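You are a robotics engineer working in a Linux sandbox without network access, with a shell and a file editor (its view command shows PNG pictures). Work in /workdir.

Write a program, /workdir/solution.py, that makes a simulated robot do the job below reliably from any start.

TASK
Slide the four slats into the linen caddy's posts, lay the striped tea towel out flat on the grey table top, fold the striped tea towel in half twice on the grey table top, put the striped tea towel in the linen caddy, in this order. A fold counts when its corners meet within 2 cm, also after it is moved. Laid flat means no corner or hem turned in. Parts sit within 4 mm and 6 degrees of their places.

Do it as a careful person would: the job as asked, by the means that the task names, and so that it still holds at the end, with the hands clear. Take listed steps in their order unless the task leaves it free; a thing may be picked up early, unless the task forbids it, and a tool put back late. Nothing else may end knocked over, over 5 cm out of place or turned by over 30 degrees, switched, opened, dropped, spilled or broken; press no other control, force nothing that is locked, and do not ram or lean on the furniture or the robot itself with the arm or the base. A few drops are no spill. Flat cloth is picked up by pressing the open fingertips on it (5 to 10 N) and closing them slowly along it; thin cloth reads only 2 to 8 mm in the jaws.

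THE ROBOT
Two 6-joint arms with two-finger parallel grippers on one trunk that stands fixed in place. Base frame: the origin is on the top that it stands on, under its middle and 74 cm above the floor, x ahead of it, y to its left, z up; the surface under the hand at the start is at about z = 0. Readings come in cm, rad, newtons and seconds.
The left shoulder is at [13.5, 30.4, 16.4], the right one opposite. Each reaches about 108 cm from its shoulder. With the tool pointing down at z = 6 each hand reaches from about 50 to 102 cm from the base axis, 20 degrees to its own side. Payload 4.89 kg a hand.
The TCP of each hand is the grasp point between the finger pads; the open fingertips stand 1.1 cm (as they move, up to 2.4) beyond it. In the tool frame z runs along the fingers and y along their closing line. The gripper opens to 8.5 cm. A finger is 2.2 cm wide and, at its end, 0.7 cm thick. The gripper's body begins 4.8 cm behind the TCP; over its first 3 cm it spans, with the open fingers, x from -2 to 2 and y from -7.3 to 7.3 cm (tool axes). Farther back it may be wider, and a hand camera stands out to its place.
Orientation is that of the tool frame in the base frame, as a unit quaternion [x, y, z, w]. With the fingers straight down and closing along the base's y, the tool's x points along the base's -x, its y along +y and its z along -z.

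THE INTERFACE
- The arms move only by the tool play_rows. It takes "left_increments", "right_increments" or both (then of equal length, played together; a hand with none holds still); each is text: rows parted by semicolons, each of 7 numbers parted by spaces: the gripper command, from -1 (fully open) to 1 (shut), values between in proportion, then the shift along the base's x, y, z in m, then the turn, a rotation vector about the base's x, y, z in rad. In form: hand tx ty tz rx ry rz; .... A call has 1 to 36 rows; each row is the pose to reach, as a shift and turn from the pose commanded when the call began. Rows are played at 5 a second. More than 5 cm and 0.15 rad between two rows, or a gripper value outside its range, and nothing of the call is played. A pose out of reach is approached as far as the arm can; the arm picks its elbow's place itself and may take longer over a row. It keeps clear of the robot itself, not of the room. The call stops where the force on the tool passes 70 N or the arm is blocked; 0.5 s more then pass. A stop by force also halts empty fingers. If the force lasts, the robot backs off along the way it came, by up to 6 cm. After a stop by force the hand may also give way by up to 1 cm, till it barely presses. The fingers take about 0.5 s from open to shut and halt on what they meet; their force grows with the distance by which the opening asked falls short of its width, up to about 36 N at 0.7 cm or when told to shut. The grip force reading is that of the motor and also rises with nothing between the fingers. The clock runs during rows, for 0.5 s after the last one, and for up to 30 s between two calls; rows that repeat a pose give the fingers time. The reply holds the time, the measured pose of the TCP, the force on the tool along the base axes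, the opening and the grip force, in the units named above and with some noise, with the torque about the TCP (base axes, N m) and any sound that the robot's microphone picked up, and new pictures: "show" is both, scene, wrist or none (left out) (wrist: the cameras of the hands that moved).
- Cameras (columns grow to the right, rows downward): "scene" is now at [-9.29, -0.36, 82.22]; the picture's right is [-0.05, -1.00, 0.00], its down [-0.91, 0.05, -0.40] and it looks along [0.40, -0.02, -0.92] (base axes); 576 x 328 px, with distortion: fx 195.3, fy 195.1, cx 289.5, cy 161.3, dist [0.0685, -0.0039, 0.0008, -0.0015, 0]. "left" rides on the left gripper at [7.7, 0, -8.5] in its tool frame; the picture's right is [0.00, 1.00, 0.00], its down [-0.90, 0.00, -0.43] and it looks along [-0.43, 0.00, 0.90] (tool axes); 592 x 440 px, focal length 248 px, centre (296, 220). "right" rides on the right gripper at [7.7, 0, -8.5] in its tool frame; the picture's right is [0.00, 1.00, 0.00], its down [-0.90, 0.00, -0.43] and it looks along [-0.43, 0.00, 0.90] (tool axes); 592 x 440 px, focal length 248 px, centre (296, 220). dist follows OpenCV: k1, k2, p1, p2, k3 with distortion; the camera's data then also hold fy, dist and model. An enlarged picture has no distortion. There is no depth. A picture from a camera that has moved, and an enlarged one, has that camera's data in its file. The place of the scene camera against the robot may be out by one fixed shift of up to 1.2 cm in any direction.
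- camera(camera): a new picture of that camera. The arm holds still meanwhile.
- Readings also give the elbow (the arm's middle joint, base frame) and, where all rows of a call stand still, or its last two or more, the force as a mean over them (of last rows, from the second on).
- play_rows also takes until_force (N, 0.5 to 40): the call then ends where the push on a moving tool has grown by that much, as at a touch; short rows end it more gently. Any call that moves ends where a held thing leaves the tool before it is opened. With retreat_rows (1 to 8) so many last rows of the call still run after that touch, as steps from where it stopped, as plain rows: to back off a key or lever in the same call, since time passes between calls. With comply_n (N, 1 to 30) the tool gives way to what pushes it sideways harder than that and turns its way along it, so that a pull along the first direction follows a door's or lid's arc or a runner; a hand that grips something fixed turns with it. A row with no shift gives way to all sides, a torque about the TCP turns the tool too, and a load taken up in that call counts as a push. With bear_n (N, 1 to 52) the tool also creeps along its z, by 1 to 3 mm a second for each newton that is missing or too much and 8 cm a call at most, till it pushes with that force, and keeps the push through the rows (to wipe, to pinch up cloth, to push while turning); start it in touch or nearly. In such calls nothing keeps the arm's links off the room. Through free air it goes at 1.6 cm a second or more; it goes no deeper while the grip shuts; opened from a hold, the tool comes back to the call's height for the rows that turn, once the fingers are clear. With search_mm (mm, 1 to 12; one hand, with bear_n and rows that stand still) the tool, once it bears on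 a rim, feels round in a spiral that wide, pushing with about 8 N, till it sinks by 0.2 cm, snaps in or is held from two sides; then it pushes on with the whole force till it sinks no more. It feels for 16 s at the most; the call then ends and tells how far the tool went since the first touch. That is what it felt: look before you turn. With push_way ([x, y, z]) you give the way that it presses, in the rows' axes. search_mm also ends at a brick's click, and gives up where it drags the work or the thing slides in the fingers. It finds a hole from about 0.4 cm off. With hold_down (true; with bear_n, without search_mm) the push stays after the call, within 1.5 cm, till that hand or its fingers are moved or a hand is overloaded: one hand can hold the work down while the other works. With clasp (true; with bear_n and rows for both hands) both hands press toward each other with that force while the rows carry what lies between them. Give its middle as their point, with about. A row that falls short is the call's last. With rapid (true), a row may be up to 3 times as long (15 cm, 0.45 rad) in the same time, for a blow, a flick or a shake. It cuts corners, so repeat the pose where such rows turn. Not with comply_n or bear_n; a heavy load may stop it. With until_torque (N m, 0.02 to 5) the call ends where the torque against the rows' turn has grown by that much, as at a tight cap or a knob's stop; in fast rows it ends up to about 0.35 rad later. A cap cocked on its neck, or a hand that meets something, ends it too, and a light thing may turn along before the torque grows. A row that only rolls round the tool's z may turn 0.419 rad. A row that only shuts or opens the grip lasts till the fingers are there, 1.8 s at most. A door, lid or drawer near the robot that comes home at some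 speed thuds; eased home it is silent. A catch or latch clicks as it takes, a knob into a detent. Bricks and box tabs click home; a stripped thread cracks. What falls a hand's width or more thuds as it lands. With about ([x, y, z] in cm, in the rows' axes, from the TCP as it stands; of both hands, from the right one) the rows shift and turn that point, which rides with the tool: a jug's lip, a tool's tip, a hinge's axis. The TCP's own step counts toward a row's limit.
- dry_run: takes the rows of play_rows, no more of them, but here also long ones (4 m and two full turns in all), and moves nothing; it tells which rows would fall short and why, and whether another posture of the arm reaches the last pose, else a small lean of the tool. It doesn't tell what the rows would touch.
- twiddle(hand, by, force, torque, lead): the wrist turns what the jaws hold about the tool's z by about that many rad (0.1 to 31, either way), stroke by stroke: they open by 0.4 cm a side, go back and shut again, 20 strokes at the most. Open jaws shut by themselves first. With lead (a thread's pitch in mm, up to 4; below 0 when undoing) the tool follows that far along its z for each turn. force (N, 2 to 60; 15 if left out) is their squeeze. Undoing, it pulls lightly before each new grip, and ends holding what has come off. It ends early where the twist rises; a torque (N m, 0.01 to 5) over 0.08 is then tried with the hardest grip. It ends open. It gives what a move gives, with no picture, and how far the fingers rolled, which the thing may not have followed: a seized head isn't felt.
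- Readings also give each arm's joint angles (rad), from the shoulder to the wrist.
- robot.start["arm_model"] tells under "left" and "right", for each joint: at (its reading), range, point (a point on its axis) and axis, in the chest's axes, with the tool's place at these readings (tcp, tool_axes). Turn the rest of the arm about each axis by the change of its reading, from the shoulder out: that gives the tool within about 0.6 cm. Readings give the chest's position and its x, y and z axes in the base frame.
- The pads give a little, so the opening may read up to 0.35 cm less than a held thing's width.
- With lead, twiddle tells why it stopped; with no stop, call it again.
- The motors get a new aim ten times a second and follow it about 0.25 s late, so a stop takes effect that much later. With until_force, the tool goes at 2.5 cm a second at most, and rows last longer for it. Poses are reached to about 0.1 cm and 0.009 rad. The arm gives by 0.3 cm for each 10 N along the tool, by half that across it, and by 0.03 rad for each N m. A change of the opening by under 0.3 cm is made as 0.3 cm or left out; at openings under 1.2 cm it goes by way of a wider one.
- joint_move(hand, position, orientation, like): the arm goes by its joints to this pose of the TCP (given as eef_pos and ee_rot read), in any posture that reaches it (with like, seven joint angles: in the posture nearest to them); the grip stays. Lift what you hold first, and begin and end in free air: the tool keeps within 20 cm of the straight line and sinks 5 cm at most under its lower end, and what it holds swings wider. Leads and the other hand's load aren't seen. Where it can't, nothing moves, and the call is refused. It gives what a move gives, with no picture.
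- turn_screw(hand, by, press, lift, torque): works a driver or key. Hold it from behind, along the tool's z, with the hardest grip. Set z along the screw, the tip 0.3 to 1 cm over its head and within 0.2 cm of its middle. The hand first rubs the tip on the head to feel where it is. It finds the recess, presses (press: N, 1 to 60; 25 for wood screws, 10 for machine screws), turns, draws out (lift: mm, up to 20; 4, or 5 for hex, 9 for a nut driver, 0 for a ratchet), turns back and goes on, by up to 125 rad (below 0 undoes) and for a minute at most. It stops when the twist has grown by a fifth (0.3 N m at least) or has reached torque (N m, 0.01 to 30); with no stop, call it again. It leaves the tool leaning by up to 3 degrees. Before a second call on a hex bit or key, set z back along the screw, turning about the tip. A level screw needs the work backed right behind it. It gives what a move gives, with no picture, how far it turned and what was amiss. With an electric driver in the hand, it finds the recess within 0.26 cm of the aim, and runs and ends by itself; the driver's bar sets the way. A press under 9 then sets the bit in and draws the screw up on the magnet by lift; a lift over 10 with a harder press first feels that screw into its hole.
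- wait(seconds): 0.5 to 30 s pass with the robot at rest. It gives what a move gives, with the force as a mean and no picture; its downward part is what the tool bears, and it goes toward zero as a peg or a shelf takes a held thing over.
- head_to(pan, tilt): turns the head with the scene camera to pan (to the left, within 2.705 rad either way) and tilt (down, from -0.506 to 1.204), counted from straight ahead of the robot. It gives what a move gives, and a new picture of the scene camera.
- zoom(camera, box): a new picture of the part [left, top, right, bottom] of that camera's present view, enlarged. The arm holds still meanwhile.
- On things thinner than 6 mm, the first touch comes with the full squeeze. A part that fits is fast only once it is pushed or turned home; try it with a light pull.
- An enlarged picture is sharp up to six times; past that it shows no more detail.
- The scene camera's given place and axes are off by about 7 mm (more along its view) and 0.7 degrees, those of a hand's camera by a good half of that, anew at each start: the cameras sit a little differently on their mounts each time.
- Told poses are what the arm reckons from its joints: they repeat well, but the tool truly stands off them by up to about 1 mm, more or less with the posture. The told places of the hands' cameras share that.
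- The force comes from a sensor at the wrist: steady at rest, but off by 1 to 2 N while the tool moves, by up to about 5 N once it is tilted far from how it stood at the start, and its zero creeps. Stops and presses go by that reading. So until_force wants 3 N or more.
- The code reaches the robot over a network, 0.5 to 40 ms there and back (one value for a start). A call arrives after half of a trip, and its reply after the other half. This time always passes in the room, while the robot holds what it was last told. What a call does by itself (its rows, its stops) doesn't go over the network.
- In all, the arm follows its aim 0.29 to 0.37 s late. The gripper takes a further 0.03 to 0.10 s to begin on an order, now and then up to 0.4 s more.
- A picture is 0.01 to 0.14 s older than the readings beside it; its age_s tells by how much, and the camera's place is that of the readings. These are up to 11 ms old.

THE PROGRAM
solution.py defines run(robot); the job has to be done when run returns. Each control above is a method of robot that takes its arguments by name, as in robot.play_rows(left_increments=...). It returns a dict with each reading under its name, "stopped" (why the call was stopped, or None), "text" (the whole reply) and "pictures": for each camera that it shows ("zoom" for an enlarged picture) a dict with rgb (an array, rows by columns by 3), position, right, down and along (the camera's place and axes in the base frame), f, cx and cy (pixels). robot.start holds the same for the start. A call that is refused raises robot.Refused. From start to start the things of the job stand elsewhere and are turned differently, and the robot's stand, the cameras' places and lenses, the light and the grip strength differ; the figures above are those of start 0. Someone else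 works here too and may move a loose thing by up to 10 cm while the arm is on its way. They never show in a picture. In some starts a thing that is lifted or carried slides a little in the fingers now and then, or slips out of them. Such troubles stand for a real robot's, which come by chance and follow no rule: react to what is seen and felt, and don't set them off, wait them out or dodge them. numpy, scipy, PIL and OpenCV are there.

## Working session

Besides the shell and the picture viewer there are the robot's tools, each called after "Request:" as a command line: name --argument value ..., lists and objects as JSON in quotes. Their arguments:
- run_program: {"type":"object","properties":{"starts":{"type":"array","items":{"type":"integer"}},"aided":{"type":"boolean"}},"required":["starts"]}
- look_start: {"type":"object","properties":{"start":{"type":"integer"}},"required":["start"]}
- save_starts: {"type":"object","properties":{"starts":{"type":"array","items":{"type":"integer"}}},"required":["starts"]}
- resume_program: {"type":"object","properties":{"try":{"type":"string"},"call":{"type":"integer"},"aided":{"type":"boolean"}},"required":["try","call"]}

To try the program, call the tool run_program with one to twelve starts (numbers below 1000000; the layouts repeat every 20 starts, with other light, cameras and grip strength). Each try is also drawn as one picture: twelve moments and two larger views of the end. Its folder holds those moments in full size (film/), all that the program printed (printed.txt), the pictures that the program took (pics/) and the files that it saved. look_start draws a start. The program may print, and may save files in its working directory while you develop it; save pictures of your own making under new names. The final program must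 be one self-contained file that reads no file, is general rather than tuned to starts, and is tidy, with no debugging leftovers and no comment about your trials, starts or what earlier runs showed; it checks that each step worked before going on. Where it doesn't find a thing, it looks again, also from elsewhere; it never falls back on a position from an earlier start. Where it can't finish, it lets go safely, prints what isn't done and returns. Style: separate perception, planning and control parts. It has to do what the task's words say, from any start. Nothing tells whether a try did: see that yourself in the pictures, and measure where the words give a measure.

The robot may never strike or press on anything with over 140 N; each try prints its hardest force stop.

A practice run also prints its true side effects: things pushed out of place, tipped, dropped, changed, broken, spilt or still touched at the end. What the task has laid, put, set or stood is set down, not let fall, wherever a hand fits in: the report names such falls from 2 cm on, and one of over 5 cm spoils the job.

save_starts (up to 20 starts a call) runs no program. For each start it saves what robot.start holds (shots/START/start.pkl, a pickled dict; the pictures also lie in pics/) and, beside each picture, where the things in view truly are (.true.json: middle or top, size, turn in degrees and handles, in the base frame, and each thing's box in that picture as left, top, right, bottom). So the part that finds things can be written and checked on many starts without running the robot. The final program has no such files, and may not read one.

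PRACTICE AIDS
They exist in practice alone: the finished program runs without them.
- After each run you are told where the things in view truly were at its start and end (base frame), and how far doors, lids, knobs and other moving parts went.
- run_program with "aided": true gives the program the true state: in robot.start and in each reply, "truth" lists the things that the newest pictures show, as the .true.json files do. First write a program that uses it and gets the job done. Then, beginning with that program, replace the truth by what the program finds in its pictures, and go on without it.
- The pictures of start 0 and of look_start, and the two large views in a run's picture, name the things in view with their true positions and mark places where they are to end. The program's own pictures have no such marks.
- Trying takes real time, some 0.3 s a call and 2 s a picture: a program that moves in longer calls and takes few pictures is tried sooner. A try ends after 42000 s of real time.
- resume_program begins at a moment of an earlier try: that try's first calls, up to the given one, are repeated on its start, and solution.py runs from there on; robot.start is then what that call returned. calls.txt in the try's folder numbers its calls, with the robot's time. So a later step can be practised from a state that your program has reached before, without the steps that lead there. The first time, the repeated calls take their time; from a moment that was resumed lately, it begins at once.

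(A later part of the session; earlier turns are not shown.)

```bash
cd /workdir; cat src/00_head.py src/10_geometry.py src/20_view.py src/40_cloth.py
```

```text
"""Build the linen caddy, then spread, fold and stow the tea towel.

Lengths are in cm and angles in rad, in the robot's base frame, unless a name says otherwise.
The file has five parts: geometry, perception, planning, control and the job itself.
"""
import itertools
from collections import Counter
from contextlib import suppress
from dataclasses import astuple, dataclass, replace

import cv2
import numpy as np
from scipy import ndimage
from scipy.optimize import least_squares
from scipy.spatial.transform import Rotation

LEFT, RIGHT = "left", "right"
HANDS = (LEFT, RIGHT)
OTHER = {LEFT: RIGHT, RIGHT: LEFT}
UP = np.array([0.0, 0.0, 1.0])

# The arms.
SIDE = {LEFT: 1.0, RIGHT: -1.0}
ARM_BASE = {LEFT: np.array([6.0, 42.0]), RIGHT: np.array([6.0, -42.0])}
ARM_LENGTH = 80.0
WRIST_OFFSET = 13.5
WRIST_RANGE = 2.9
LEAST_REACH = 28.0

# The gripper and its camera, in the tool frame.
FINGERS_DOWN = Rotation.from_quat([0.0, 1.0, 0.0, 0.0])
FULL_OPENING = 8.5
TOOL_LENGTH = 21.0
FINGERTIP = 2.45
FINGER_HALF_WIDTH = 1.1
CAMERA_PLACE = np.array([7.7, 0.0, -8.5])
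CAMERA_AXES = np.array([[0.0, 1.0, 0.0], [-0.9028, 0.0, -0.43], [-0.43, 0.0, 0.9028]])
CLEAR_SIGHT = np.array([-0.15, 0.0, 0.9887])

# The caddy (x along its long side) and its slats.
CADDY_HALF = np.array([14.75, 11.75])
CADDY_FLOOR = 0.8
POST_TOP = 6.4
POST_PLACE = np.array([13.97, 10.97])
POST_HALF = 0.78
SLOT_HALF = 0.37
SLOT_DEPTH = 1.0
LONG_SLAT, SHORT_SLAT = 25.9, 19.9
SLAT_HEIGHT = 5.0
SLAT_THICKNESS = 0.6
SLAT_TOP = CADDY_FLOOR + SLAT_HEIGHT
EDGE_RADIUS = 0.03

# The towel; its stripes run along the long hems.
TOWEL_LONG, TOWEL_SHORT = 46.0, 30.8


# ======================================================================================
# Geometry
# ======================================================================================

def unit(vector):
    vector = np.asarray(vector, float)
    return vector / np.maximum(np.linalg.norm(vector, axis=-1, keepdims=True), 1e-9)


def distance(a, b):
    return float(np.linalg.norm(np.subtract(a, b)))


def heading(vector):
    return float(np.arctan2(vector[1], vector[0]))


def direction(angle):
    return np.array([np.cos(angle), np.sin(angle)])


def left_of(vector):
    return np.array([-vector[1], vector[0]])


def at_height(xy, z=0.0):
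    return np.array([xy[0], xy[1], z], float)


def wrap(angle, period=2 * np.pi):
    return (angle + period / 2) % period - period / 2


def spin(angle):
    return Rotation.from_rotvec(angle * UP)


def main_axis(points):
    return np.linalg.eigh(np.cov(points.T))[1][:, -1]


def block(middle, half, top):
    """The eight corners of an upright block that stands on the table."""
    signs = itertools.product((-1, 1), (-1, 1), (0, 1))
    return np.array([[middle[0] + a * half[0], middle[1] + b * half[1], c * top] for a, b, c in signs])


@dataclass(frozen=True)
class Pose:
    place: np.ndarray
    turn: Rotation

    @property
    def yaw(self):
        return heading(self.turn.apply([1.0, 0.0, 0.0]))

    def outward(self, points):
        """From this frame to the base frame."""
        return self.turn.apply(points) + self.place

    def inward(self, points):
        """From the base frame to this frame."""
        return self.turn.inv().apply(np.asarray(points) - self.place)

    def shifted(self, shift):
        return Pose(self.place + shift, self.turn)

    def nudged(self, change):
        """Moved by a shift and a rotation vector, both in its own axes."""
        return Pose(self.outward(change[:3]), self.turn * Rotation.from_rotvec(change[3:]))

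    def near(self, other, length, angle):
        return distance(self.place, other.place) < length and (self.turn * other.turn.inv()).magnitude() < angle

    def inverse(self):
        return Pose(self.inward(np.zeros(3)), self.turn.inv())

    def __mul__(self, other):
        return Pose(self.outward(other.place), self.turn * other.turn)


@dataclass(frozen=True)
class Grid:
    """A map of the table from above: rows run along x and columns along y."""
    low: tuple
    high: tuple
    cell: float

    @property
    def shape(self):
        return tuple(int(round((b - a) / self.cell)) for a, b in zip(self.low, self.high))

    def places(self, cells):
        return np.add(self.low, np.asarray(cells, float) * self.cell)

    def cells(self, places):
        return (np.asarray(places, float)[..., :2] - self.low) / self.cell

    def points(self, z):
        flat = self.places(np.moveaxis(np.indices(self.shape), 0, -1))
        return np.dstack([flat, np.full(self.shape, z)])

    def sample(self, image, places):
        cells = np.moveaxis(self.cells(places), -1, 0)
        return ndimage.map_coordinates(image.astype(np.float32), cells, order=1)


# ======================================================================================
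# Perception: pictures
# ======================================================================================

@dataclass(frozen=True)
class View:
    """A picture without distortion; the camera's x is its right, y its down, z its view."""
    rgb: np.ndarray
    camera: Pose
    focal: float
    centre: np.ndarray

    @staticmethod
    def of(picture):
        axes = np.array([picture["right"], picture["down"], picture["along"]], float)
        camera = Pose(np.array(picture["position"], float), Rotation.from_matrix(axes.T))
        centre = np.array([picture["cx"], picture["cy"]], float) - 0.5
        return View(np.asarray(picture["rgb"]), camera, float(picture["f"]), centre)

    @property
    def size(self):
        return np.array(self.rgb.shape[1::-1])

    def remounted(self, correction):
        return replace(self, camera=self.camera.nudged(correction))

    def pixels(self, points):
        points = np.asarray(points, float)
        local = self.camera.inward(points.reshape(-1, 3)).reshape(points.shape)
        return self.centre + self.focal * local[..., :2] / np.maximum(local[..., 2:], 0.1)

    def shows(self, pixels, margin=0):
        return np.all((pixels >= margin) & (pixels <= self.size - 1 - margin), axis=-1)

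    def colours(self, pixels):
        return cv2.remap(self.rgb.astype(np.float32), pixels.astype(np.float32), None,
                         cv2.INTER_LINEAR, borderMode=cv2.BORDER_REPLICATE)

    def from_above(self, grid, z):
        """The picture laid on a level plane, and the cells that it covers."""
        pixels = self.pixels(grid.points(z))
        return self.colours(pixels), self.shows(pixels)


LIGHTNESS, WARMTH, GREENNESS = range(3)


def tones(rgb):
    """Lightness, warmth (red over blue) and greenness, on a logarithmic scale."""
    red, green, blue = np.moveaxis(np.log(rgb + 12.0), -1, 0)
    return np.stack([(red + green + blue) / 3, red - blue, green - (0.7 * red + 0.3 * blue)], -1)


def tones_against_table(rgb, seen=None):
    """Tones of a picture, counted from those of the table, which is its commonest greyish colour."""
    tone = tones(cv2.GaussianBlur(rgb.astype(np.float32), (0, 0), 0.7))
    samples = tone.reshape(-1, 3) if seen is None else tone[seen]
    counts, bins = np.histogram(samples[:, WARMTH], np.arange(-0.4, 0.25, 0.02))
    warmth = bins[np.argmax(ndimage.uniform_filter1d(counts, 3))] + 0.01
    table = samples[np.abs(samples[:, WARMTH] - warmth) < 0.06]
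    return tone - np.median(table if len(table) else samples, axis=0)


# ======================================================================================
# Perception: the table and the towel
# ======================================================================================

TOWEL_MAP = Grid((16.0, -84.0), (82.0, 45.0), 0.15)
OUTLINE_STEP = 0.25
CLOTH_TOP = 0.25
NEAR_LEFT, FAR_LEFT, FAR_RIGHT, NEAR_RIGHT = range(4)
FAR, NEAR = 1, 3
QUARTERS = np.array([[-1, 1], [1, 1], [1, -1], [-1, -1]])


@dataclass(frozen=True)
class Room:
    """The free part of the table: its far edge, its right edge and the caddy on its left."""
    far: float
    right: float
    caddy: Body

    @property
    def left(self):
        return float(self.caddy.corners()[:, 1].min())


def find_room(view, caddy):
    """The table's grey ends ahead of the camera and to its right; the floor beyond is warmer, or washed out."""
    rgb, seen = view.from_above(TOWEL_MAP, 0.0)
    tone = tones_against_table(rgb, seen)
    grey = seen & (tone[..., WARMTH] < 0.11) & (tone[..., LIGHTNESS] > -1.0) & (rgb[..., 0] < 243)
    row, column = TOWEL_MAP.cells(view.camera.place).astype(int)
    band = int(18.0 / TOWEL_MAP.cell)
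    rows = np.flatnonzero(ndimage.median_filter(grey[:, column - band:column + band].mean(axis=1), 15) > 0.5)
    columns = np.flatnonzero(ndimage.median_filter(grey[max(row - band, 0):row + band].mean(axis=0), 15) > 0.5)
    return Room(*TOWEL_MAP.places([rows[-1] + 0.5, columns[0] - 0.5]), caddy) if len(rows) and len(columns) else None


def disc(radius):
    size = 2 * int(round(radius / TOWEL_MAP.cell)) + 1
    return cv2.getStructuringElement(cv2.MORPH_ELLIPSE, (size, size))


def grown(mask, radius):
    change = cv2.dilate if radius > 0 else cv2.erode
    return change(mask.astype(np.uint8), disc(abs(radius))).astype(bool)


def parts_touching(mask, seeds):
    labels = ndimage.label(mask)[0]
    return mask & np.isin(labels, labels[seeds])


def hidden_by(points, view, z):
    """The cells at this height that lie behind the hull of these points."""
    eye = view.camera.place
    shadow = eye + (points - eye) * (eye[2] - z) / (eye[2] - points[:, 2:])
    cells = cv2.convexHull(np.round(TOWEL_MAP.cells(shadow)[:, ::-1]).astype(np.int32))
    return cv2.fillConvexPoly(np.zeros(TOWEL_MAP.shape, np.uint8), cells, 1).astype(bool)


def towel_cells(rgb, clear):
    """The cells of the towel and of its stripes. Shadows and sheen are soft, the towel's edge is sharp."""
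    tone = tones_against_table(rgb, clear)
    stripes = clear & (tone[..., WARMTH] > 0.45) & (tone[..., LIGHTNESS] > -0.9)
    if stripes.sum() * TOWEL_MAP.cell ** 2 < 1.0:
        return None
    red = np.log(cv2.GaussianBlur(rgb[..., 0], (0, 0), 0.8) + 12.0)
    white = np.percentile(red[grown(stripes, 1.0) & clear], 80)
    grey = np.median(np.r_[red[clear & (red < white - 0.25)], white - 0.25])
    slope = np.hypot(*np.gradient(red)) / TOWEL_MAP.cell
    sheen = (tone[..., WARMTH] < 0.02) & (red < white - 0.035)
    plain = grown(clear & (slope < 0.2) & (sheen | (red < (grey + white) / 2)), -0.45) & ~grown(stripes, 2.0)
    warm = clear & (tone[..., WARMTH] > 0.13) & grown(stripes, 3.2) & ~grown(stripes, 0.45) | stripes
    markers = np.zeros(TOWEL_MAP.shape, np.int32)
    markers[parts_touching(plain, grown(~clear, 1.0))] = 1
    markers[warm | (clear & ~sheen & (red > white - 0.15 * (white - grey)))] = 2
    levels = np.where(clear, np.clip(120 * (red - white) + 230, 30, 255), 0).astype(np.uint8)
    basin = clear & (cv2.watershed(np.dstack([levels] * 3), markers) != 1)
    nearest = ndimage.distance_transform_edt(grown(basin | ~clear, 0.45), return_distances=False, return_indices=True)
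    beside = red[tuple(nearest)]
    cells = grown(grown(basin & (red > beside + np.clip((white - beside) / 2, 0.03, 0.15)) | warm, 0.3), -0.3)
    return ndimage.binary_fill_holes(cells), stripes


@dataclass(frozen=True)
class Corner:
    """A point of the outline, with the ways from it along the hem and along the short edge.

    The score tells how well the stripes and the angle there suit a true corner of the towel, the
    freedom how much bare table lies beside its two edges.
    """
    place: np.ndarray
    hem: np.ndarray
    edge: np.ndarray
    score: float
    freedom: float

    @property
    def is_true(self):
        return self.score > 0.7

    @property
    def inward(self):
        return unit(self.hem + self.edge)

    @property
    def across(self):
        """The way into the towel that is square to the hem."""
        return np.sign(left_of(self.hem) @ self.edge) * left_of(self.hem)


class Towel:
    """The towel as it lies: its cells on the map, its outline and the corners of that."""

    def __init__(self, cells, stripes):
        self.cells, self.stripes = cells, stripes
        self.area = cells.sum() * TOWEL_MAP.cell ** 2
        contour = max(cv2.findContours(cells.astype(np.uint8), cv2.RETR_EXTERNAL, cv2.CHAIN_APPROX_NONE)[0], key=len)
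        points = ndimage.gaussian_filter1d(TOWEL_MAP.places(contour[:, 0, ::-1]), 1.0, axis=0, mode="wrap")
        run = np.r_[0.0, np.cumsum(np.linalg.norm(np.diff(points, axis=0), axis=1))]
        self.outline = np.column_stack([np.interp(np.arange(0, run[-1], OUTLINE_STEP), run, part) for part in points.T])
        angle = wrap(np.radians(cv2.minAreaRect(self.outline.astype(np.float32))[2]), np.pi / 2)
        self.axes = np.array([direction(angle), left_of(direction(angle))])
        self.corners = [self.corner_at(index) for index in self.bends()]

    @staticmethod
    def among(cells, stripes):
        """The patch of these cells that has most of the stripes, if it is large enough."""
        labels, count = ndimage.label(cells)
        patch = cells & (labels == np.argmax(ndimage.sum_labels(cells & grown(stripes, 4.0), labels, range(count + 1))))
        return Towel(patch, stripes) if patch.sum() * TOWEL_MAP.cell ** 2 > 20.0 else None

    @staticmethod
    def on_table(view, room):
        """The towel on the free part of the table, if it is there."""
        rgb, seen = view.from_above(TOWEL_MAP, CLOTH_TOP)
        x, y, _ = np.moveaxis(TOWEL_MAP.points(0.0), -1, 0)
        free = (x < room.far) & (y > room.right) & ~hidden_by(room.caddy.corners(), view, CLOTH_TOP)
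        found = towel_cells(rgb, ndimage.binary_erosion(seen & free & (y < room.caddy.pose.place[1]), disc(0.45)))
        return found and Towel.among(*found)

    @staticmethod
    def in_caddy(view, caddy):
        """What shows of the towel against the caddy's wooden floor, if anything does."""
        rgb, seen = view.from_above(TOWEL_MAP, CADDY_FLOOR + CLOTH_TOP)
        warmth = tones_against_table(rgb, seen)[..., WARMTH]
        inside = caddy.pose.outward(block((0.0, 0.0), POST_PLACE - 0.7, 0.0) + CADDY_FLOOR * UP)
        white = grown(hidden_by(inside, view, CADDY_FLOOR + CLOTH_TOP) & (warmth < 0.3), -0.3)
        cells = ndimage.binary_fill_holes(grown(grown(white, 3.0), -2.7))
        return Towel.among(cells, cells & (warmth > 0.45))

    def bends(self):
        """Where the outline turns sharply outward."""
        span = int(2.0 / OUTLINE_STEP)
        before = unit(self.outline - np.roll(self.outline, span, axis=0))
        after = unit(np.roll(self.outline, -span, axis=0) - self.outline)
        turn = np.arctan2(before[:, 0] * after[:, 1] - before[:, 1] * after[:, 0], (before * after).sum(axis=1))
        turn *= np.sign(turn.sum())
        return np.flatnonzero((turn > 0.55) & (turn == ndimage.maximum_filter1d(turn, 2 * span + 1, mode="wrap")))

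    def corner_at(self, index):
        place = self.outline[index]
        steps = np.arange(int(0.5 / OUTLINE_STEP), int(3.5 / OUTLINE_STEP))
        arms = [self.outline.take(index + side * steps, axis=0, mode="wrap") for side in (-1, 1)]
        ways = [unit(arm[len(arm) // 2:].mean(axis=0) - arm[:len(arm) // 2].mean(axis=0)) for arm in arms]
        crookedness = sum(np.std(arm @ left_of(way)) for arm, way in zip(arms, ways))
        shape = np.clip(1.1 - (ways[0] @ ways[1]) ** 2 - crookedness, 0.0, 1.1)
        beside = [place + run * way - other for way, other in (ways, ways[::-1]) for run in np.arange(0.0, 8.0, 0.25)]
        freedom = 1.0 - TOWEL_MAP.sample(self.cells, beside).mean()
        return max((Corner(place, hem, edge, shape * self.stripe_match(place, hem, edge), freedom)
                    for hem, edge in (ways, ways[::-1])), key=lambda corner: corner.score)

    def stripe_match(self, place, hem, edge):
        """The share of lines across the hem on which a white band is followed by the wide stripe."""
        depths = np.arange(0.4, 4.6, 0.15)
        lines = place + np.arange(0.7, 4.0, 0.5)[:, None, None] * hem + depths[:, None] * edge
        orange = TOWEL_MAP.sample(self.stripes, lines) > 0.5
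        first = depths[orange.argmax(axis=1)]
        return float(np.mean((1.3 < first) & (first < 3.2) & (orange.sum(axis=1) >= 5)))

    def hem_shows(self, start, end):
        """Whether a stripe lies open beside most of this line."""
        across = np.arange(-4.5, 4.5, 0.3)[:, None] * left_of(unit(end - start))
        lines = np.linspace(start, end, 24)[3:-3, None] + across
        return (TOWEL_MAP.sample(self.stripes, lines) > 0.5).any(axis=1).mean() > 0.8

    def oblong(self):
        """The outline's outermost points: near left, far left, far right and near right."""
        return np.array([self.outline[np.argmax(self.outline @ way)] + 0.15 * way for way in unit(QUARTERS @ self.axes)])

    def squared(self, index):
        """The oblong's corner as it would lie if its tip weren't turned up."""
        across, along = QUARTERS[index][:, None] * self.axes
        near = self.outline[np.linalg.norm(self.outline - self.oblong()[index], axis=1) < 3.0]
        return Corner((near @ across).max() * across + (near @ along).max() * along, -along, -across, 1.0, 1.0)

    def hem(self, side):
        """The corners of the far or the near hem, one for each hand."""
        return dict(zip(HANDS, map(self.squared, (FAR_LEFT, FAR_RIGHT) if side == FAR else (NEAR_LEFT, NEAR_RIGHT))))

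    def size(self):
        """The lengths of the oblong's left, far, right and near side."""
        corners = self.oblong()
        return np.linalg.norm(np.roll(corners, -1, axis=0) - corners, axis=1)

    def unevenness(self):
        """How far the outline strays from the oblong's sides."""
        corners = self.oblong().astype(np.float32)
        return max(abs(cv2.pointPolygonTest(corners, tuple(point), True)) for point in self.outline)

    def misfit(self, short, long):
        """How far the oblong's sides are from these lengths."""
        return float(np.abs(self.size() - [short, long] * 2).max())

    def turned_in(self):
        """The oblong's corners at which no true corner shows."""
        return [index for index, place in enumerate(self.oblong())
                if not any(corner.is_true and distance(corner.place, place) < 1.0 for corner in self.corners)]

    def lies_open(self):
        return self.area > 0.85 * TOWEL_LONG * TOWEL_SHORT and self.misfit(TOWEL_SHORT, TOWEL_LONG) < 8.0

    def lies_flat(self):
        return (not self.turned_in() and self.misfit(TOWEL_SHORT, TOWEL_LONG) < 1.3
                and self.area > 0.96 * TOWEL_LONG * TOWEL_SHORT and self.unevenness() < 1.9)

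    def lies_folded(self, times, slack):
        sides = TOWEL_SHORT / 2, TOWEL_LONG / times
        return max(min(self.misfit(*sides), self.misfit(*sides[::-1])), self.unevenness()) < slack


def stripes_run_through(view, corners):
    """Whether all three stripes show along a folded towel, so that no flap lies on it; its first side is a long one."""
    sides = np.linspace(corners[0], corners[1], 30), np.linspace(corners[3], corners[2], 30)
    lines = np.linspace(*sides, 200, axis=1)[3:-3, 6:-6]
    warmth = ndimage.gaussian_filter1d(tones(view.colours(view.pixels(lines)))[..., WARMTH], 1.0, axis=1)
    orange = warmth > np.percentile(warmth, [30, 95]) @ [0.55, 0.45]
    return np.mean((orange[:, 1:] & ~orange[:, :-1]).sum(axis=1) >= 3) > 0.9


def rim_height(views, corner):
    """How far the hem's rim stands above the wide stripe near this corner, from their parallax in two views."""
    depths = np.arange(-3.0, 6.0, 0.04)
    lines = (at_height(corner.place) + np.arange(0.8, 3.0, 0.2)[:, None, None] * at_height(corner.hem)
             + depths[:, None] * at_height(corner.edge))
    widths = []
    for view in views:
        rgb = ndimage.gaussian_filter1d(view.colours(view.pixels(lines)), 1.5, axis=1)
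        warmth = tones(rgb)[..., WARMTH]
        stripe = depths[np.argmax(warmth > np.percentile(warmth, [15, 90]) @ [0.55, 0.45], axis=1)]
        rise = np.gradient(np.log(rgb[..., 0] + 12.0), axis=1) * (depths < stripe[:, None] - 0.4)
        widths.append(stripe - depths[np.argmax(rise, axis=1)])
    parallax = np.median(widths[0] - widths[1])
    first, second = (view.camera.place for view in views)
    return first[2] * parallax / (distance(first, second) + abs(parallax))
```

```bash
cd /workdir; cat src/50_poses.py src/54_towel_plans.py src/60_control.py
```

```text
# ======================================================================================
# Planning: poses and paths of the hands
# ======================================================================================

def hand_pose(place, yaw, pitch=0.0):
    """Fingers down, the camera looking toward yaw; a positive pitch makes it look more steeply."""
    return Pose(np.array(place, float), spin(yaw) * Rotation.from_rotvec([0.0, pitch, 0.0]) * FINGERS_DOWN)


def viewpoint(target, yaw, pitch, stand_off):
    """The pose from which a hand's camera sees the target beside the fingers."""
    turn = hand_pose(target, yaw, pitch).turn
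    return Pose(target - turn.apply(stand_off * CLEAR_SIGHT + CAMERA_PLACE), turn)


def tip_reach(width):
    """How far the fingertips stand beyond the TCP at this opening."""
    return FINGERTIP - 0.0243 * max(width - 1.07, 0.0) ** 2


def finger_skin(width):
    """Points on the fingers, in the tool frame; they get thicker toward the gripper's body."""
    heights = np.linspace(0.0, 7.0, 15)
    thickness = np.interp(heights, [2.0, 3.7, 5.0], [0.8, 1.5, 3.1])
    return np.array([[x * FINGER_HALF_WIDTH, side * (width / 2 + part * thick), tip_reach(width) - height]
                     for height, thick in zip(heights, thickness)
                     for x, side, part in itertools.product((-1, 0, 1), (-1, 1), np.linspace(0, 1, 6))])


def arm_heading(hand, place):
    offset = np.asarray(place)[:2] - ARM_BASE[hand]
    return heading(offset) + SIDE[hand] * np.arcsin(min(WRIST_OFFSET / np.linalg.norm(offset), 1.0))


def wrist_angle(hand, place, yaw):
    return wrap(yaw - arm_heading(hand, place))


def easier_yaw(hand, place, yaw):
    """Of the two yaws with the same closing line, the one that twists the wrist less."""
    return yaw if abs(wrist_angle(hand, place, yaw)) <= np.pi / 2 else wrap(yaw + np.pi)


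def reach_to_spare(hand, place):
    """How much farther out a hand could go at this height, with its fingers down."""
    stretched = np.sqrt(max(ARM_LENGTH ** 2 - (place[2] + 7.0) ** 2, 0.0)) + 10.0
    return np.hypot(stretched, WRIST_OFFSET) - distance(place[:2], ARM_BASE[hand])


def within_reach(hand, place):
    return distance(place[:2], ARM_BASE[hand]) > LEAST_REACH and reach_to_spare(hand, place) > 1.5


def yaw_and_lean(hand, pose):
    """A hand's turn as a yaw inside the wrist's range and a lean."""
    turn = pose.turn * FINGERS_DOWN.inv()
    yaw = 2 * np.arctan2(*turn.as_quat()[2:])
    yaw = arm_heading(hand, pose.place) + wrist_angle(hand, pose.place, yaw)
    return np.r_[yaw, (spin(-yaw) * turn).as_rotvec()]


def eased(rows):
    """Fractions of a way that speed up and slow down, and never step farther than 1 / rows."""
    ramp = np.array([0.2, 0.5, 0.8] if rows > 3 else [0.5] if rows > 1 else [])
    steps = np.r_[ramp, np.ones(max(int(np.ceil(rows - 2 * ramp.sum())), 1)), ramp[::-1]]
    return np.cumsum(steps) / steps.sum()


def straight_paths(starts, goals, step):
    """Paths on which the hands arrive together, going at most so many cm in a row."""
    turns = {hand: (yaw_and_lean(hand, starts[hand]), yaw_and_lean(hand, goals[hand])) for hand in goals}
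    rows = max(max(distance(starts[hand].place, goals[hand].place), 32 * distance(*turns[hand])) for hand in goals)
    paths = {hand: [] for hand in goals}
    for part, (hand, (first, last)) in itertools.product(eased(rows / step), turns.items()):
        yaw, *lean = first + part * (last - first)
        place = starts[hand].place + part * (goals[hand].place - starts[hand].place)
        paths[hand].append(Pose(place, spin(yaw) * Rotation.from_rotvec(lean) * FINGERS_DOWN))
    return paths


def paths_through(starts, stages, step):
    paths = {hand: [] for hand in stages[0]}
    for before, stage in zip([starts, *stages], stages):
        for hand, path in straight_paths(before, stage, step).items():
            paths[hand] += path
    return paths


def raised(pose, height):
    return pose.shifted(max(height - pose.place[2], 0.0) * UP)


# ======================================================================================
# Planning: the towel
# ======================================================================================

PINCH_OPENING = 3.6
PINCH_ASIDE = 2.2
PINCH_RADIUS = 31.0
CORNER_OPENING = 4.9
TURNOVER_ASIDE = 3.5
STOW_ASIDE = 4.5
HANDS_APART = 17.0
CADDY_BERTH = 4.0
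SLIDING_OPENING = 7.5
SCOOP_TILT = 1.3
SCOOP_OPENINGS = (6.0, 4.8, 3.6, 2.4)


def tips_at(point, turn):
    """The pose, turned so from fingers down, that has the closed fingertips at this point."""
    return Pose(np.array(point, float), turn * FINGERS_DOWN).nudged([0.0, 0.0, -FINGERTIP, 0.0, 0.0, 0.0])


def tip_pose(place, height, yaw):
    """Fingers down, with their tips so high over this place."""
    return tips_at(at_height(place, height), spin(yaw))


@dataclass(frozen=True)
class Rail:
    """A stance of both hands: side by side round a point at their tips' height, with their cameras outside.

    The lean tells how far the fingers point ahead instead of down.
    """
    x: float
    y: float
    z: float
    span: float
    turn: float = 0.0
    lean: float = 0.0

    @staticmethod
    def of(poses):
        left, right = (poses[hand].outward(FINGERTIP * UP) for hand in HANDS)
        lean = np.arcsin(poses[LEFT].turn.apply(UP)[0])
        return Rail(*(left + right) / 2, distance(left, right), wrap(heading(left - right) - np.pi / 2), lean)

    def poses(self):
        half = at_height(self.span / 2 * left_of(direction(self.turn)))
        return {hand: tips_at((self.x, self.y, self.z) + SIDE[hand] * half,
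                              Rotation.from_euler("YZ", [-self.lean, self.turn - SIDE[hand] * np.pi / 2]))
                for hand in HANDS}

    def within_reach(self):
        wrist = self.poses()[LEFT].outward(-TOOL_LENGTH * UP)
        return reach_to_spare(LEFT, wrist - TOOL_LENGTH * UP) > 0.5


@dataclass(frozen=True)
class Hold:
    """A stance of the right hand: the place of its tips, and how far the fingers point left instead of down."""
    x: float
    y: float
    z: float
    tilt: float = 0.0
    yaw: float = 0.0
    bank: float = 0.0

    @staticmethod
    def of(poses):
        yaw, bank, tilt = (poses[RIGHT].turn * FINGERS_DOWN.inv()).as_euler("ZYX")
        return Hold(*poses[RIGHT].outward(FINGERTIP * UP), tilt, yaw, bank)

    def poses(self):
        return {RIGHT: tips_at((self.x, self.y, self.z), Rotation.from_euler("ZYX", [self.yaw, self.bank, self.tilt]))}


def blend(first, last, part):
    return type(first)(*(1 - part) * np.array(astuple(first)) + part * np.array(astuple(last)))


def stance_paths(stances, step):
    """Paths from stance to stance, going at most so many cm in a row."""
    stages = []
    for first, last in zip(stances, stances[1:]):
        rough = [blend(first, last, part).poses() for part in np.linspace(0.0, 1.0, 7)]
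        stride = max(max(distance(a[hand].place, b[hand].place), 32 * (a[hand].turn * b[hand].turn.inv()).magnitude())
                     for a, b in zip(rough, rough[1:]) for hand in a)
        stages += [blend(first, last, part).poses() for part in eased(6 * stride / step)]
    return {hand: [stage[hand] for stage in stages] for hand in stages[0]}


def corner_pinch(hand, corner, deeper=0.0):
    """A true corner is taken by its hem, with the outer fingertip down on the table; any other from both sides."""
    place, yaw, lean = corner.place + 2.0 * corner.inward, heading(corner.inward), np.zeros(2)
    if corner.is_true:
        place, yaw = corner.place + PINCH_ASIDE * corner.hem + (CORNER_OPENING / 2 - 0.6) * corner.across, heading(corner.hem)
        lean = 0.05 * left_of(-corner.across)
    twist = wrist_angle(hand, place, yaw)
    yaw += np.clip(twist, 0.1 - WRIST_RANGE, WRIST_RANGE - 0.1) - twist
    return tips_at(at_height(place + deeper * corner.inward), Rotation.from_rotvec(at_height(lean)) * spin(yaw))


def is_free(hand, pose, width, room):
    """Whether the fingers can be set down on the table in this pose."""
    fingers = pose.outward(finger_skin(width))
    return (distance(pose.place[:2], ARM_BASE[hand]) > PINCH_RADIUS - 1.0 and within_reach(hand, pose.place + 8.0 * UP)
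            and pose.place[0] < room.far - 0.5 and pose.place[1] > room.right + 0.5
            and min(wall.gap(fingers) for wall in [room.caddy, *slots(room.caddy)]) > 0.2)


def can_pinch(hand, corner, room):
    return is_free(hand, corner_pinch(hand, corner), CORNER_OPENING, room)


def hem_rail(hem, aside, depth):
    """The stance over a hem's corners, so far from its ends and so far inside it."""
    left, right = (hem[hand].place + aside * hem[hand].hem + depth * hem[hand].edge for hand in HANDS)
    return Rail(*(left + right) / 2, 0.0, distance(left, right), heading(left - right) - np.pi / 2)


def can_fold(towel, room):
    return all(can_pinch(hand, corner, room) for side in (FAR, NEAR) for hand, corner in towel.hem(side).items())


def leads_to(corner, place):
    """Whether this is a true corner whose hem may well end at that place."""
    way = place[:2] - corner.place
    return corner.is_true and corner.hem @ unit(way) > 0.8 and -8.0 < np.linalg.norm(way) - TOWEL_LONG < 1.5


def hem_ends(towel, room):
    """The two ends of a hem, one for each hand. By its far hem the towel is turned over, which bares tucked corners."""
    pairs = [{LEFT: left, RIGHT: right} for left, right in itertools.permutations(towel.corners, 2)
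             if left.place[1] > right.place[1] and (leads_to(left, right.place) or leads_to(right, left.place))
             and towel.hem_shows(left.place, right.place)
             and can_pinch(LEFT, left, room) and can_pinch(RIGHT, right, room)]
    clear = [pair for pair in pairs if pair[LEFT].is_true and pair[RIGHT].is_true and not towel.lies_open()]
    return max(clear or pairs, key=lambda pair: pair[LEFT].place[0], default=None)


def first_holds(towel, room):
    """The hands and corners by which the towel can be taken up, best first. An open towel has its sides swapped."""
    swap = towel.lies_open()
    choices = [(hand, corner) for hand in HANDS for corner in towel.corners if can_pinch(hand, corner, room)]
    return sorted(choices, reverse=True, key=lambda choice: (
        choice[0] == RIGHT, choice[1].score + choice[1].freedom + swap * choice[1].place[1] / TOWEL_LONG))


def second_hold(towel, room, hand, held):
    """The corner for the free hand: the other end of the held hem, or else the farthest one."""
    choices = [corner for corner in towel.corners
               if SIDE[hand] * (corner.place[1] - held[1]) > HANDS_APART and can_pinch(hand, corner, room)]
    return max(choices, default=None,
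               key=lambda corner: (leads_to(corner, held), distance(corner.place, held[:2]) + 8.0 * corner.is_true))


def hanging_rail(room, span, height):
    """Where the towel hangs free beyond the table's far edge; the hands lean out as far as that needs."""
    rail = Rail(room.far + 3.0, room.left - CADDY_BERTH - max(span + 2 * PINCH_ASIDE, TOWEL_LONG) / 2, height, span)
    while rail.lean < 0.55 and not rail.within_reach():
        rail = replace(rail, lean=rail.lean + 0.05)
    return rail


def spreading_rail(room, span):
    """Where the held hem is laid, so that the towel lies on the table and the right hand can pinch it again."""
    rail = replace(hanging_rail(room, span, 0.5), x=room.far - TOWEL_SHORT + 0.3, lean=0.0)
    if span > TOWEL_LONG:
        rail = replace(rail, x=min(rail.x + 4.0, 37.0))
    while (distance(rail.poses()[RIGHT].place[:2], ARM_BASE[RIGHT]) < PINCH_RADIUS + 2.8
           and rail.y - span / 2 > room.right + 5.0 and rail.y + span / 2 > -23.0):
        rail = replace(rail, y=rail.y - 0.5)
    return rail


def folding_rails(held, far_hem):
    """The arch on which the near hem is laid on the far one; fingers that lean back leave its corners flat."""
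    laid = replace(hem_rail(far_hem, PINCH_ASIDE, 2.15), z=1.6, span=held.span, lean=-0.25)
    return [replace(blend(held, laid, part), z=height) for part, height in ((0.2, 7.0), (0.5, 11.5), (0.8, 8.0))] + [laid]


def strip_slide(strip, room, overhang):
    """The poses between which both hands slide the strip, until it stands out so far over the table's right edge."""
    aside, depth = 5.3, 6.8
    start = hem_rail(strip.hem(FAR), aside, depth)
    goal = Rail(min(start.x, room.far - 3.0 - depth), room.right - overhang + aside + start.span / 2, 0.0, start.span)
    while not within_reach(LEFT, goal.poses()[LEFT].place) and goal.x > start.x - 12.0:
        goal = replace(goal, x=goal.x - 0.5)
    return start.poses(), goal.poses()


def pack_slide(pack, goal):
    """The poses between which the right hand turns the folded towel round, until its open corner lies at the goal."""
    corners = pack.oblong()
    closed_end, open_end = 0.42 * corners[[NEAR_RIGHT, NEAR_LEFT]] + 0.58 * corners[[FAR_RIGHT, FAR_LEFT]]
    along = unit(open_end - closed_end)
    start = tip_pose(open_end - 7.0 * along, 0.0, heading(along))
    turned = tip_pose(start.place, 0.0, -np.pi / 2)
    corner = turned.outward(start.inward(at_height(corners[FAR_LEFT])))
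    return {RIGHT: start}, {RIGHT: turned.shifted(at_height(goal) - corner)}


def scoop_holds(x, edge):
    """The stances in which the closing lower fingertip rises close beside the table's right edge."""
    return [Hold(x, edge - 0.35 + 0.7 * part, 0.3 - 0.55 * part, SCOOP_TILT)
            for part in np.linspace(1.0, 0.0, len(SCOOP_OPENINGS))]


def bending_holds(hold):
    """The stances in which the held hem band is bent up well, and then about as far as it stays by itself."""
    return [replace(hold, x=hold.x - 1.55 * (1 - np.cos(angle)), z=hold.z + 1.55 * np.sin(angle), bank=-angle)
            for angle in (1.15, 0.35)]


def turnover_holds(hold, laid):
    """The arch over which the strip's end is turned like a page: the held corner leads, so that the free one falls
    forward, and it comes down from the near side, which draws the free one flat."""
    arch = [(0.04, 0.7, 4.0, 0.84, 0.12, -0.31), (0.16, 3.2, 7.5, 0.0, 0.45, -0.45), (0.35, 7.0, 12.4, -0.3, 0.57, -0.43),
            (0.59, 9.0, 13.6, -0.64, 0.56, -0.2), (0.81, 8.6, 9.4, -0.97, 0.4, 0.1),
            (0.94, 4.0, 5.2, -1.05, 0.1, 0.25), (0.97, 0.0, 3.2, -1.05, 0.0, 0.15)]
    return [Hold(blend(hold, laid, part).x - nearer, blend(hold, laid, part).y, *rest) for part, nearer, *rest in arch] + [laid]


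def caddy_hold(caddy, along, across, height, tilt=0.0, turn=0.0, bank=0.0):
    """A stance over the caddy in which the fingers lean toward its far wall."""
    yaw = wrap(caddy.pose.yaw, np.pi)
    return Hold(*caddy.pose.place + spin(yaw).apply([along, across, height]), tilt, yaw - np.pi / 2 + turn, bank)


def stowing_holds(caddy, across):
    """The way over the caddy's far wall and down to its floor. The hand banks until the towel hangs plumb below the
    held corner, and draws it in aslant, so that the free corner trails and doesn't curl under."""
    way = [(16.0, -2.4, 29.0, 0.25, 0.0, 0.5), (15.0, -2.4, 16.0, 0.3, 0.0, 0.45), (3.0, across - 2.8, 8.0, 0.5, 0.2, 0.18),
           (-4.0, across + 0.3, 5.2, 0.5, 0.15), (-8.0, across, 3.4, 0.4)]
    return [caddy_hold(caddy, *stance) for stance in way]


def floor_pinch(towel, caddy):
    """A pinch on a towel in the caddy, as far from its outline as the walls allow."""
    place = TOWEL_MAP.places(ndimage.maximum_position(ndimage.distance_transform_edt(towel.cells)))
    place = caddy.pose.outward(np.clip(caddy.pose.inward(at_height(place)), -7.5, 7.5))
    return tip_pose(place, CADDY_FLOOR + 1.0, wrap(caddy.pose.yaw, np.pi) + np.pi / 2)


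# ======================================================================================
# Control
# ======================================================================================

MOST_ROWS = 36
CLEAR_HEIGHT = 13.0


class Setback(Exception):
    """A step has not worked; the message says what is amiss."""


def keep_trying(step, recover, tries, failure):
    """Repeat a step until it returns something, and recover from each setback on the way."""
    for _ in range(tries):
        try:
            outcome = step()
            if outcome:
                return outcome
        except Setback as setback:
            print(f"Setback: {setback}")
            for _ in range(2):
                with suppress(Setback):
                    recover()
                    break
    raise Setback(failure)


class Arms:
    """Moves the two hands and keeps track of what they were last told."""

    def __init__(self, robot):
        self.robot = robot
        self.reading = robot.start
        self.aims = {hand: self.pose(hand) for hand in HANDS}
        self.widths = {hand: min(self.opening(hand), FULL_OPENING) for hand in HANDS}

    def pose(self, hand):
        return Pose(np.array(self.reading[f"{hand}_eef_pos"]), Rotation.from_quat(self.reading[f"{hand}_ee_rot"]))

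    def force(self, hand):
        return np.array(self.reading[f"{hand}_wrist_force"])

    def opening(self, hand):
        return float(self.reading[f"{hand}_opening"])

    def row(self, hand, pose, width):
        aim = self.aims[hand]
        numbers = [1 - 2 * width / FULL_OPENING, *(pose.place - aim.place) / 100,
                   *(pose.turn * aim.turn.inv()).as_rotvec()]
        return " ".join(f"{number:.5f}" for number in numbers)

    def follow(self, paths, widths=None, **options):
        """Play paths of equal length, with an opening for each row; returns why they stopped, if so."""
        count = len(next(iter(paths.values())))
        widths = {hand: [self.widths[hand]] * count for hand in paths} | (widths or {})
        for first in range(0, count, MOST_ROWS):
            rows = range(first, min(first + MOST_ROWS, count))
            texts = {f"{hand}_increments": "; ".join(self.row(hand, path[k], widths[hand][k]) for k in rows)
                     for hand, path in paths.items()}
            try:
                self.reading = self.robot.play_rows(**texts, **options)
            except self.robot.Refused as refusal:
                raise Setback(f"a move was refused: {refusal}") from refusal
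            stopped = self.reading["stopped"] or ("out of reach" in self.reading["text"] and "a pose is out of reach")
            for hand, path in paths.items():
                self.aims[hand] = self.pose(hand) if stopped else path[rows[-1]]
                self.widths[hand] = widths[hand][rows[-1]]
            if stopped:
                return stopped
        return None

    def complete(self, paths, width):
        widths = None if width is None else {hand: [width] * len(path) for hand, path in paths.items()}
        stopped = self.follow(paths, widths)
        if stopped:
            raise Setback(stopped)

    def move(self, *stages, step=4.5, width=None):
        """Go straight to each set of poses in turn."""
        self.complete(paths_through(self.aims, stages, step), width)

    def lead(self, *stances, step=2.5, width=None):
        """Take up each of these stances in turn."""
        self.complete(stance_paths([stances[0].of(self.aims), *stances], step), width)

    def travel(self, goals, height=CLEAR_HEIGHT, **options):
        """Go to these poses by a way that keeps above this height."""
        over = {hand: raised(goal, height) for hand, goal in goals.items()}
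        stages = [over, goals] if any(goal.place[2] < height - 0.5 for goal in goals.values()) else [goals]
        if any(self.aims[hand].place[2] < height - 0.5 for hand in goals):
            stages.insert(0, {hand: raised(self.aims[hand], height) for hand in goals})
        self.move(*stages, **options)

    def trim(self, hand, goal):
        """Take out what is left between a hand and its goal."""
        for _ in range(3):
            pose = self.pose(hand)
            if distance(pose.place[:2], goal.place[:2]) < 0.03 and (pose.turn * goal.turn.inv()).magnitude() < 0.003:
                break
            self.aims[hand] = pose
            self.move({hand: goal})

    def shift(self, hands, shift, step=4.5):
        self.move({hand: self.aims[hand].shifted(shift) for hand in hands}, step=step)

    def grip(self, hands, width):
        self.follow({hand: [self.aims[hand]] for hand in hands}, {hand: [width] for hand in hands})

    def rest(self, seconds=0.5):
        self.reading = self.robot.wait(seconds=seconds)

    def push(self, hand, shift, force, step=0.3):
        """Go slowly until the push has grown by this force; tells whether it did."""
        start = self.aims[hand]
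        parts = np.linspace(0, 1, int(np.ceil(np.linalg.norm(shift) / step)) + 1)[1:]
        stopped = self.follow({hand: [start.shifted(part * np.asarray(shift)) for part in parts]}, until_force=force)
        if stopped:
            self.aims[hand] = start.shifted(unit(shift) * ((self.pose(hand).place - start.place) @ unit(shift)))
        return bool(stopped)

    def drag(self, goals, step):
        """Bear down on what the fingertips touch, and draw it along to the goals."""
        goals = {hand: goal.shifted((self.aims[hand].place[2] - goal.place[2]) * UP) for hand, goal in goals.items()}
        stopped = self.follow(straight_paths(self.aims, goals, step), bear_n=4.0)
        self.aims.update({hand: self.pose(hand) for hand in goals})
        if stopped:
            raise Setback(stopped)


class Cameras:
    """Takes enlarged pictures, corrected for how each hand camera truly sits on its mount."""

    def __init__(self, robot, arms):
        self.robot = robot
        self.arms = arms
        self.whole = {name: View.of(picture) for name, picture in robot.start["pictures"].items()}
        self.corrections = {name: np.zeros(6) for name in self.whole}

    def look(self, name, points):
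        """A picture of the part of the camera's view that holds these points."""
        whole = self.whole[name]
        if name in HANDS:
            mount = Pose(CAMERA_PLACE, Rotation.from_matrix(CAMERA_AXES.T))
            whole = replace(whole, camera=self.arms.pose(name) * mount)
        pixels = whole.pixels(points)
        low = np.clip(pixels.min(axis=0) - 8, 0, whole.size - 100)
        high = np.clip(pixels.max(axis=0) + 8, low + 60, whole.size)
        reply = self.robot.zoom(camera=name, box=[int(edge) for edge in (*low, *high)])
        return View.of(reply["pictures"]["zoom"]).remounted(self.corrections[name])
```

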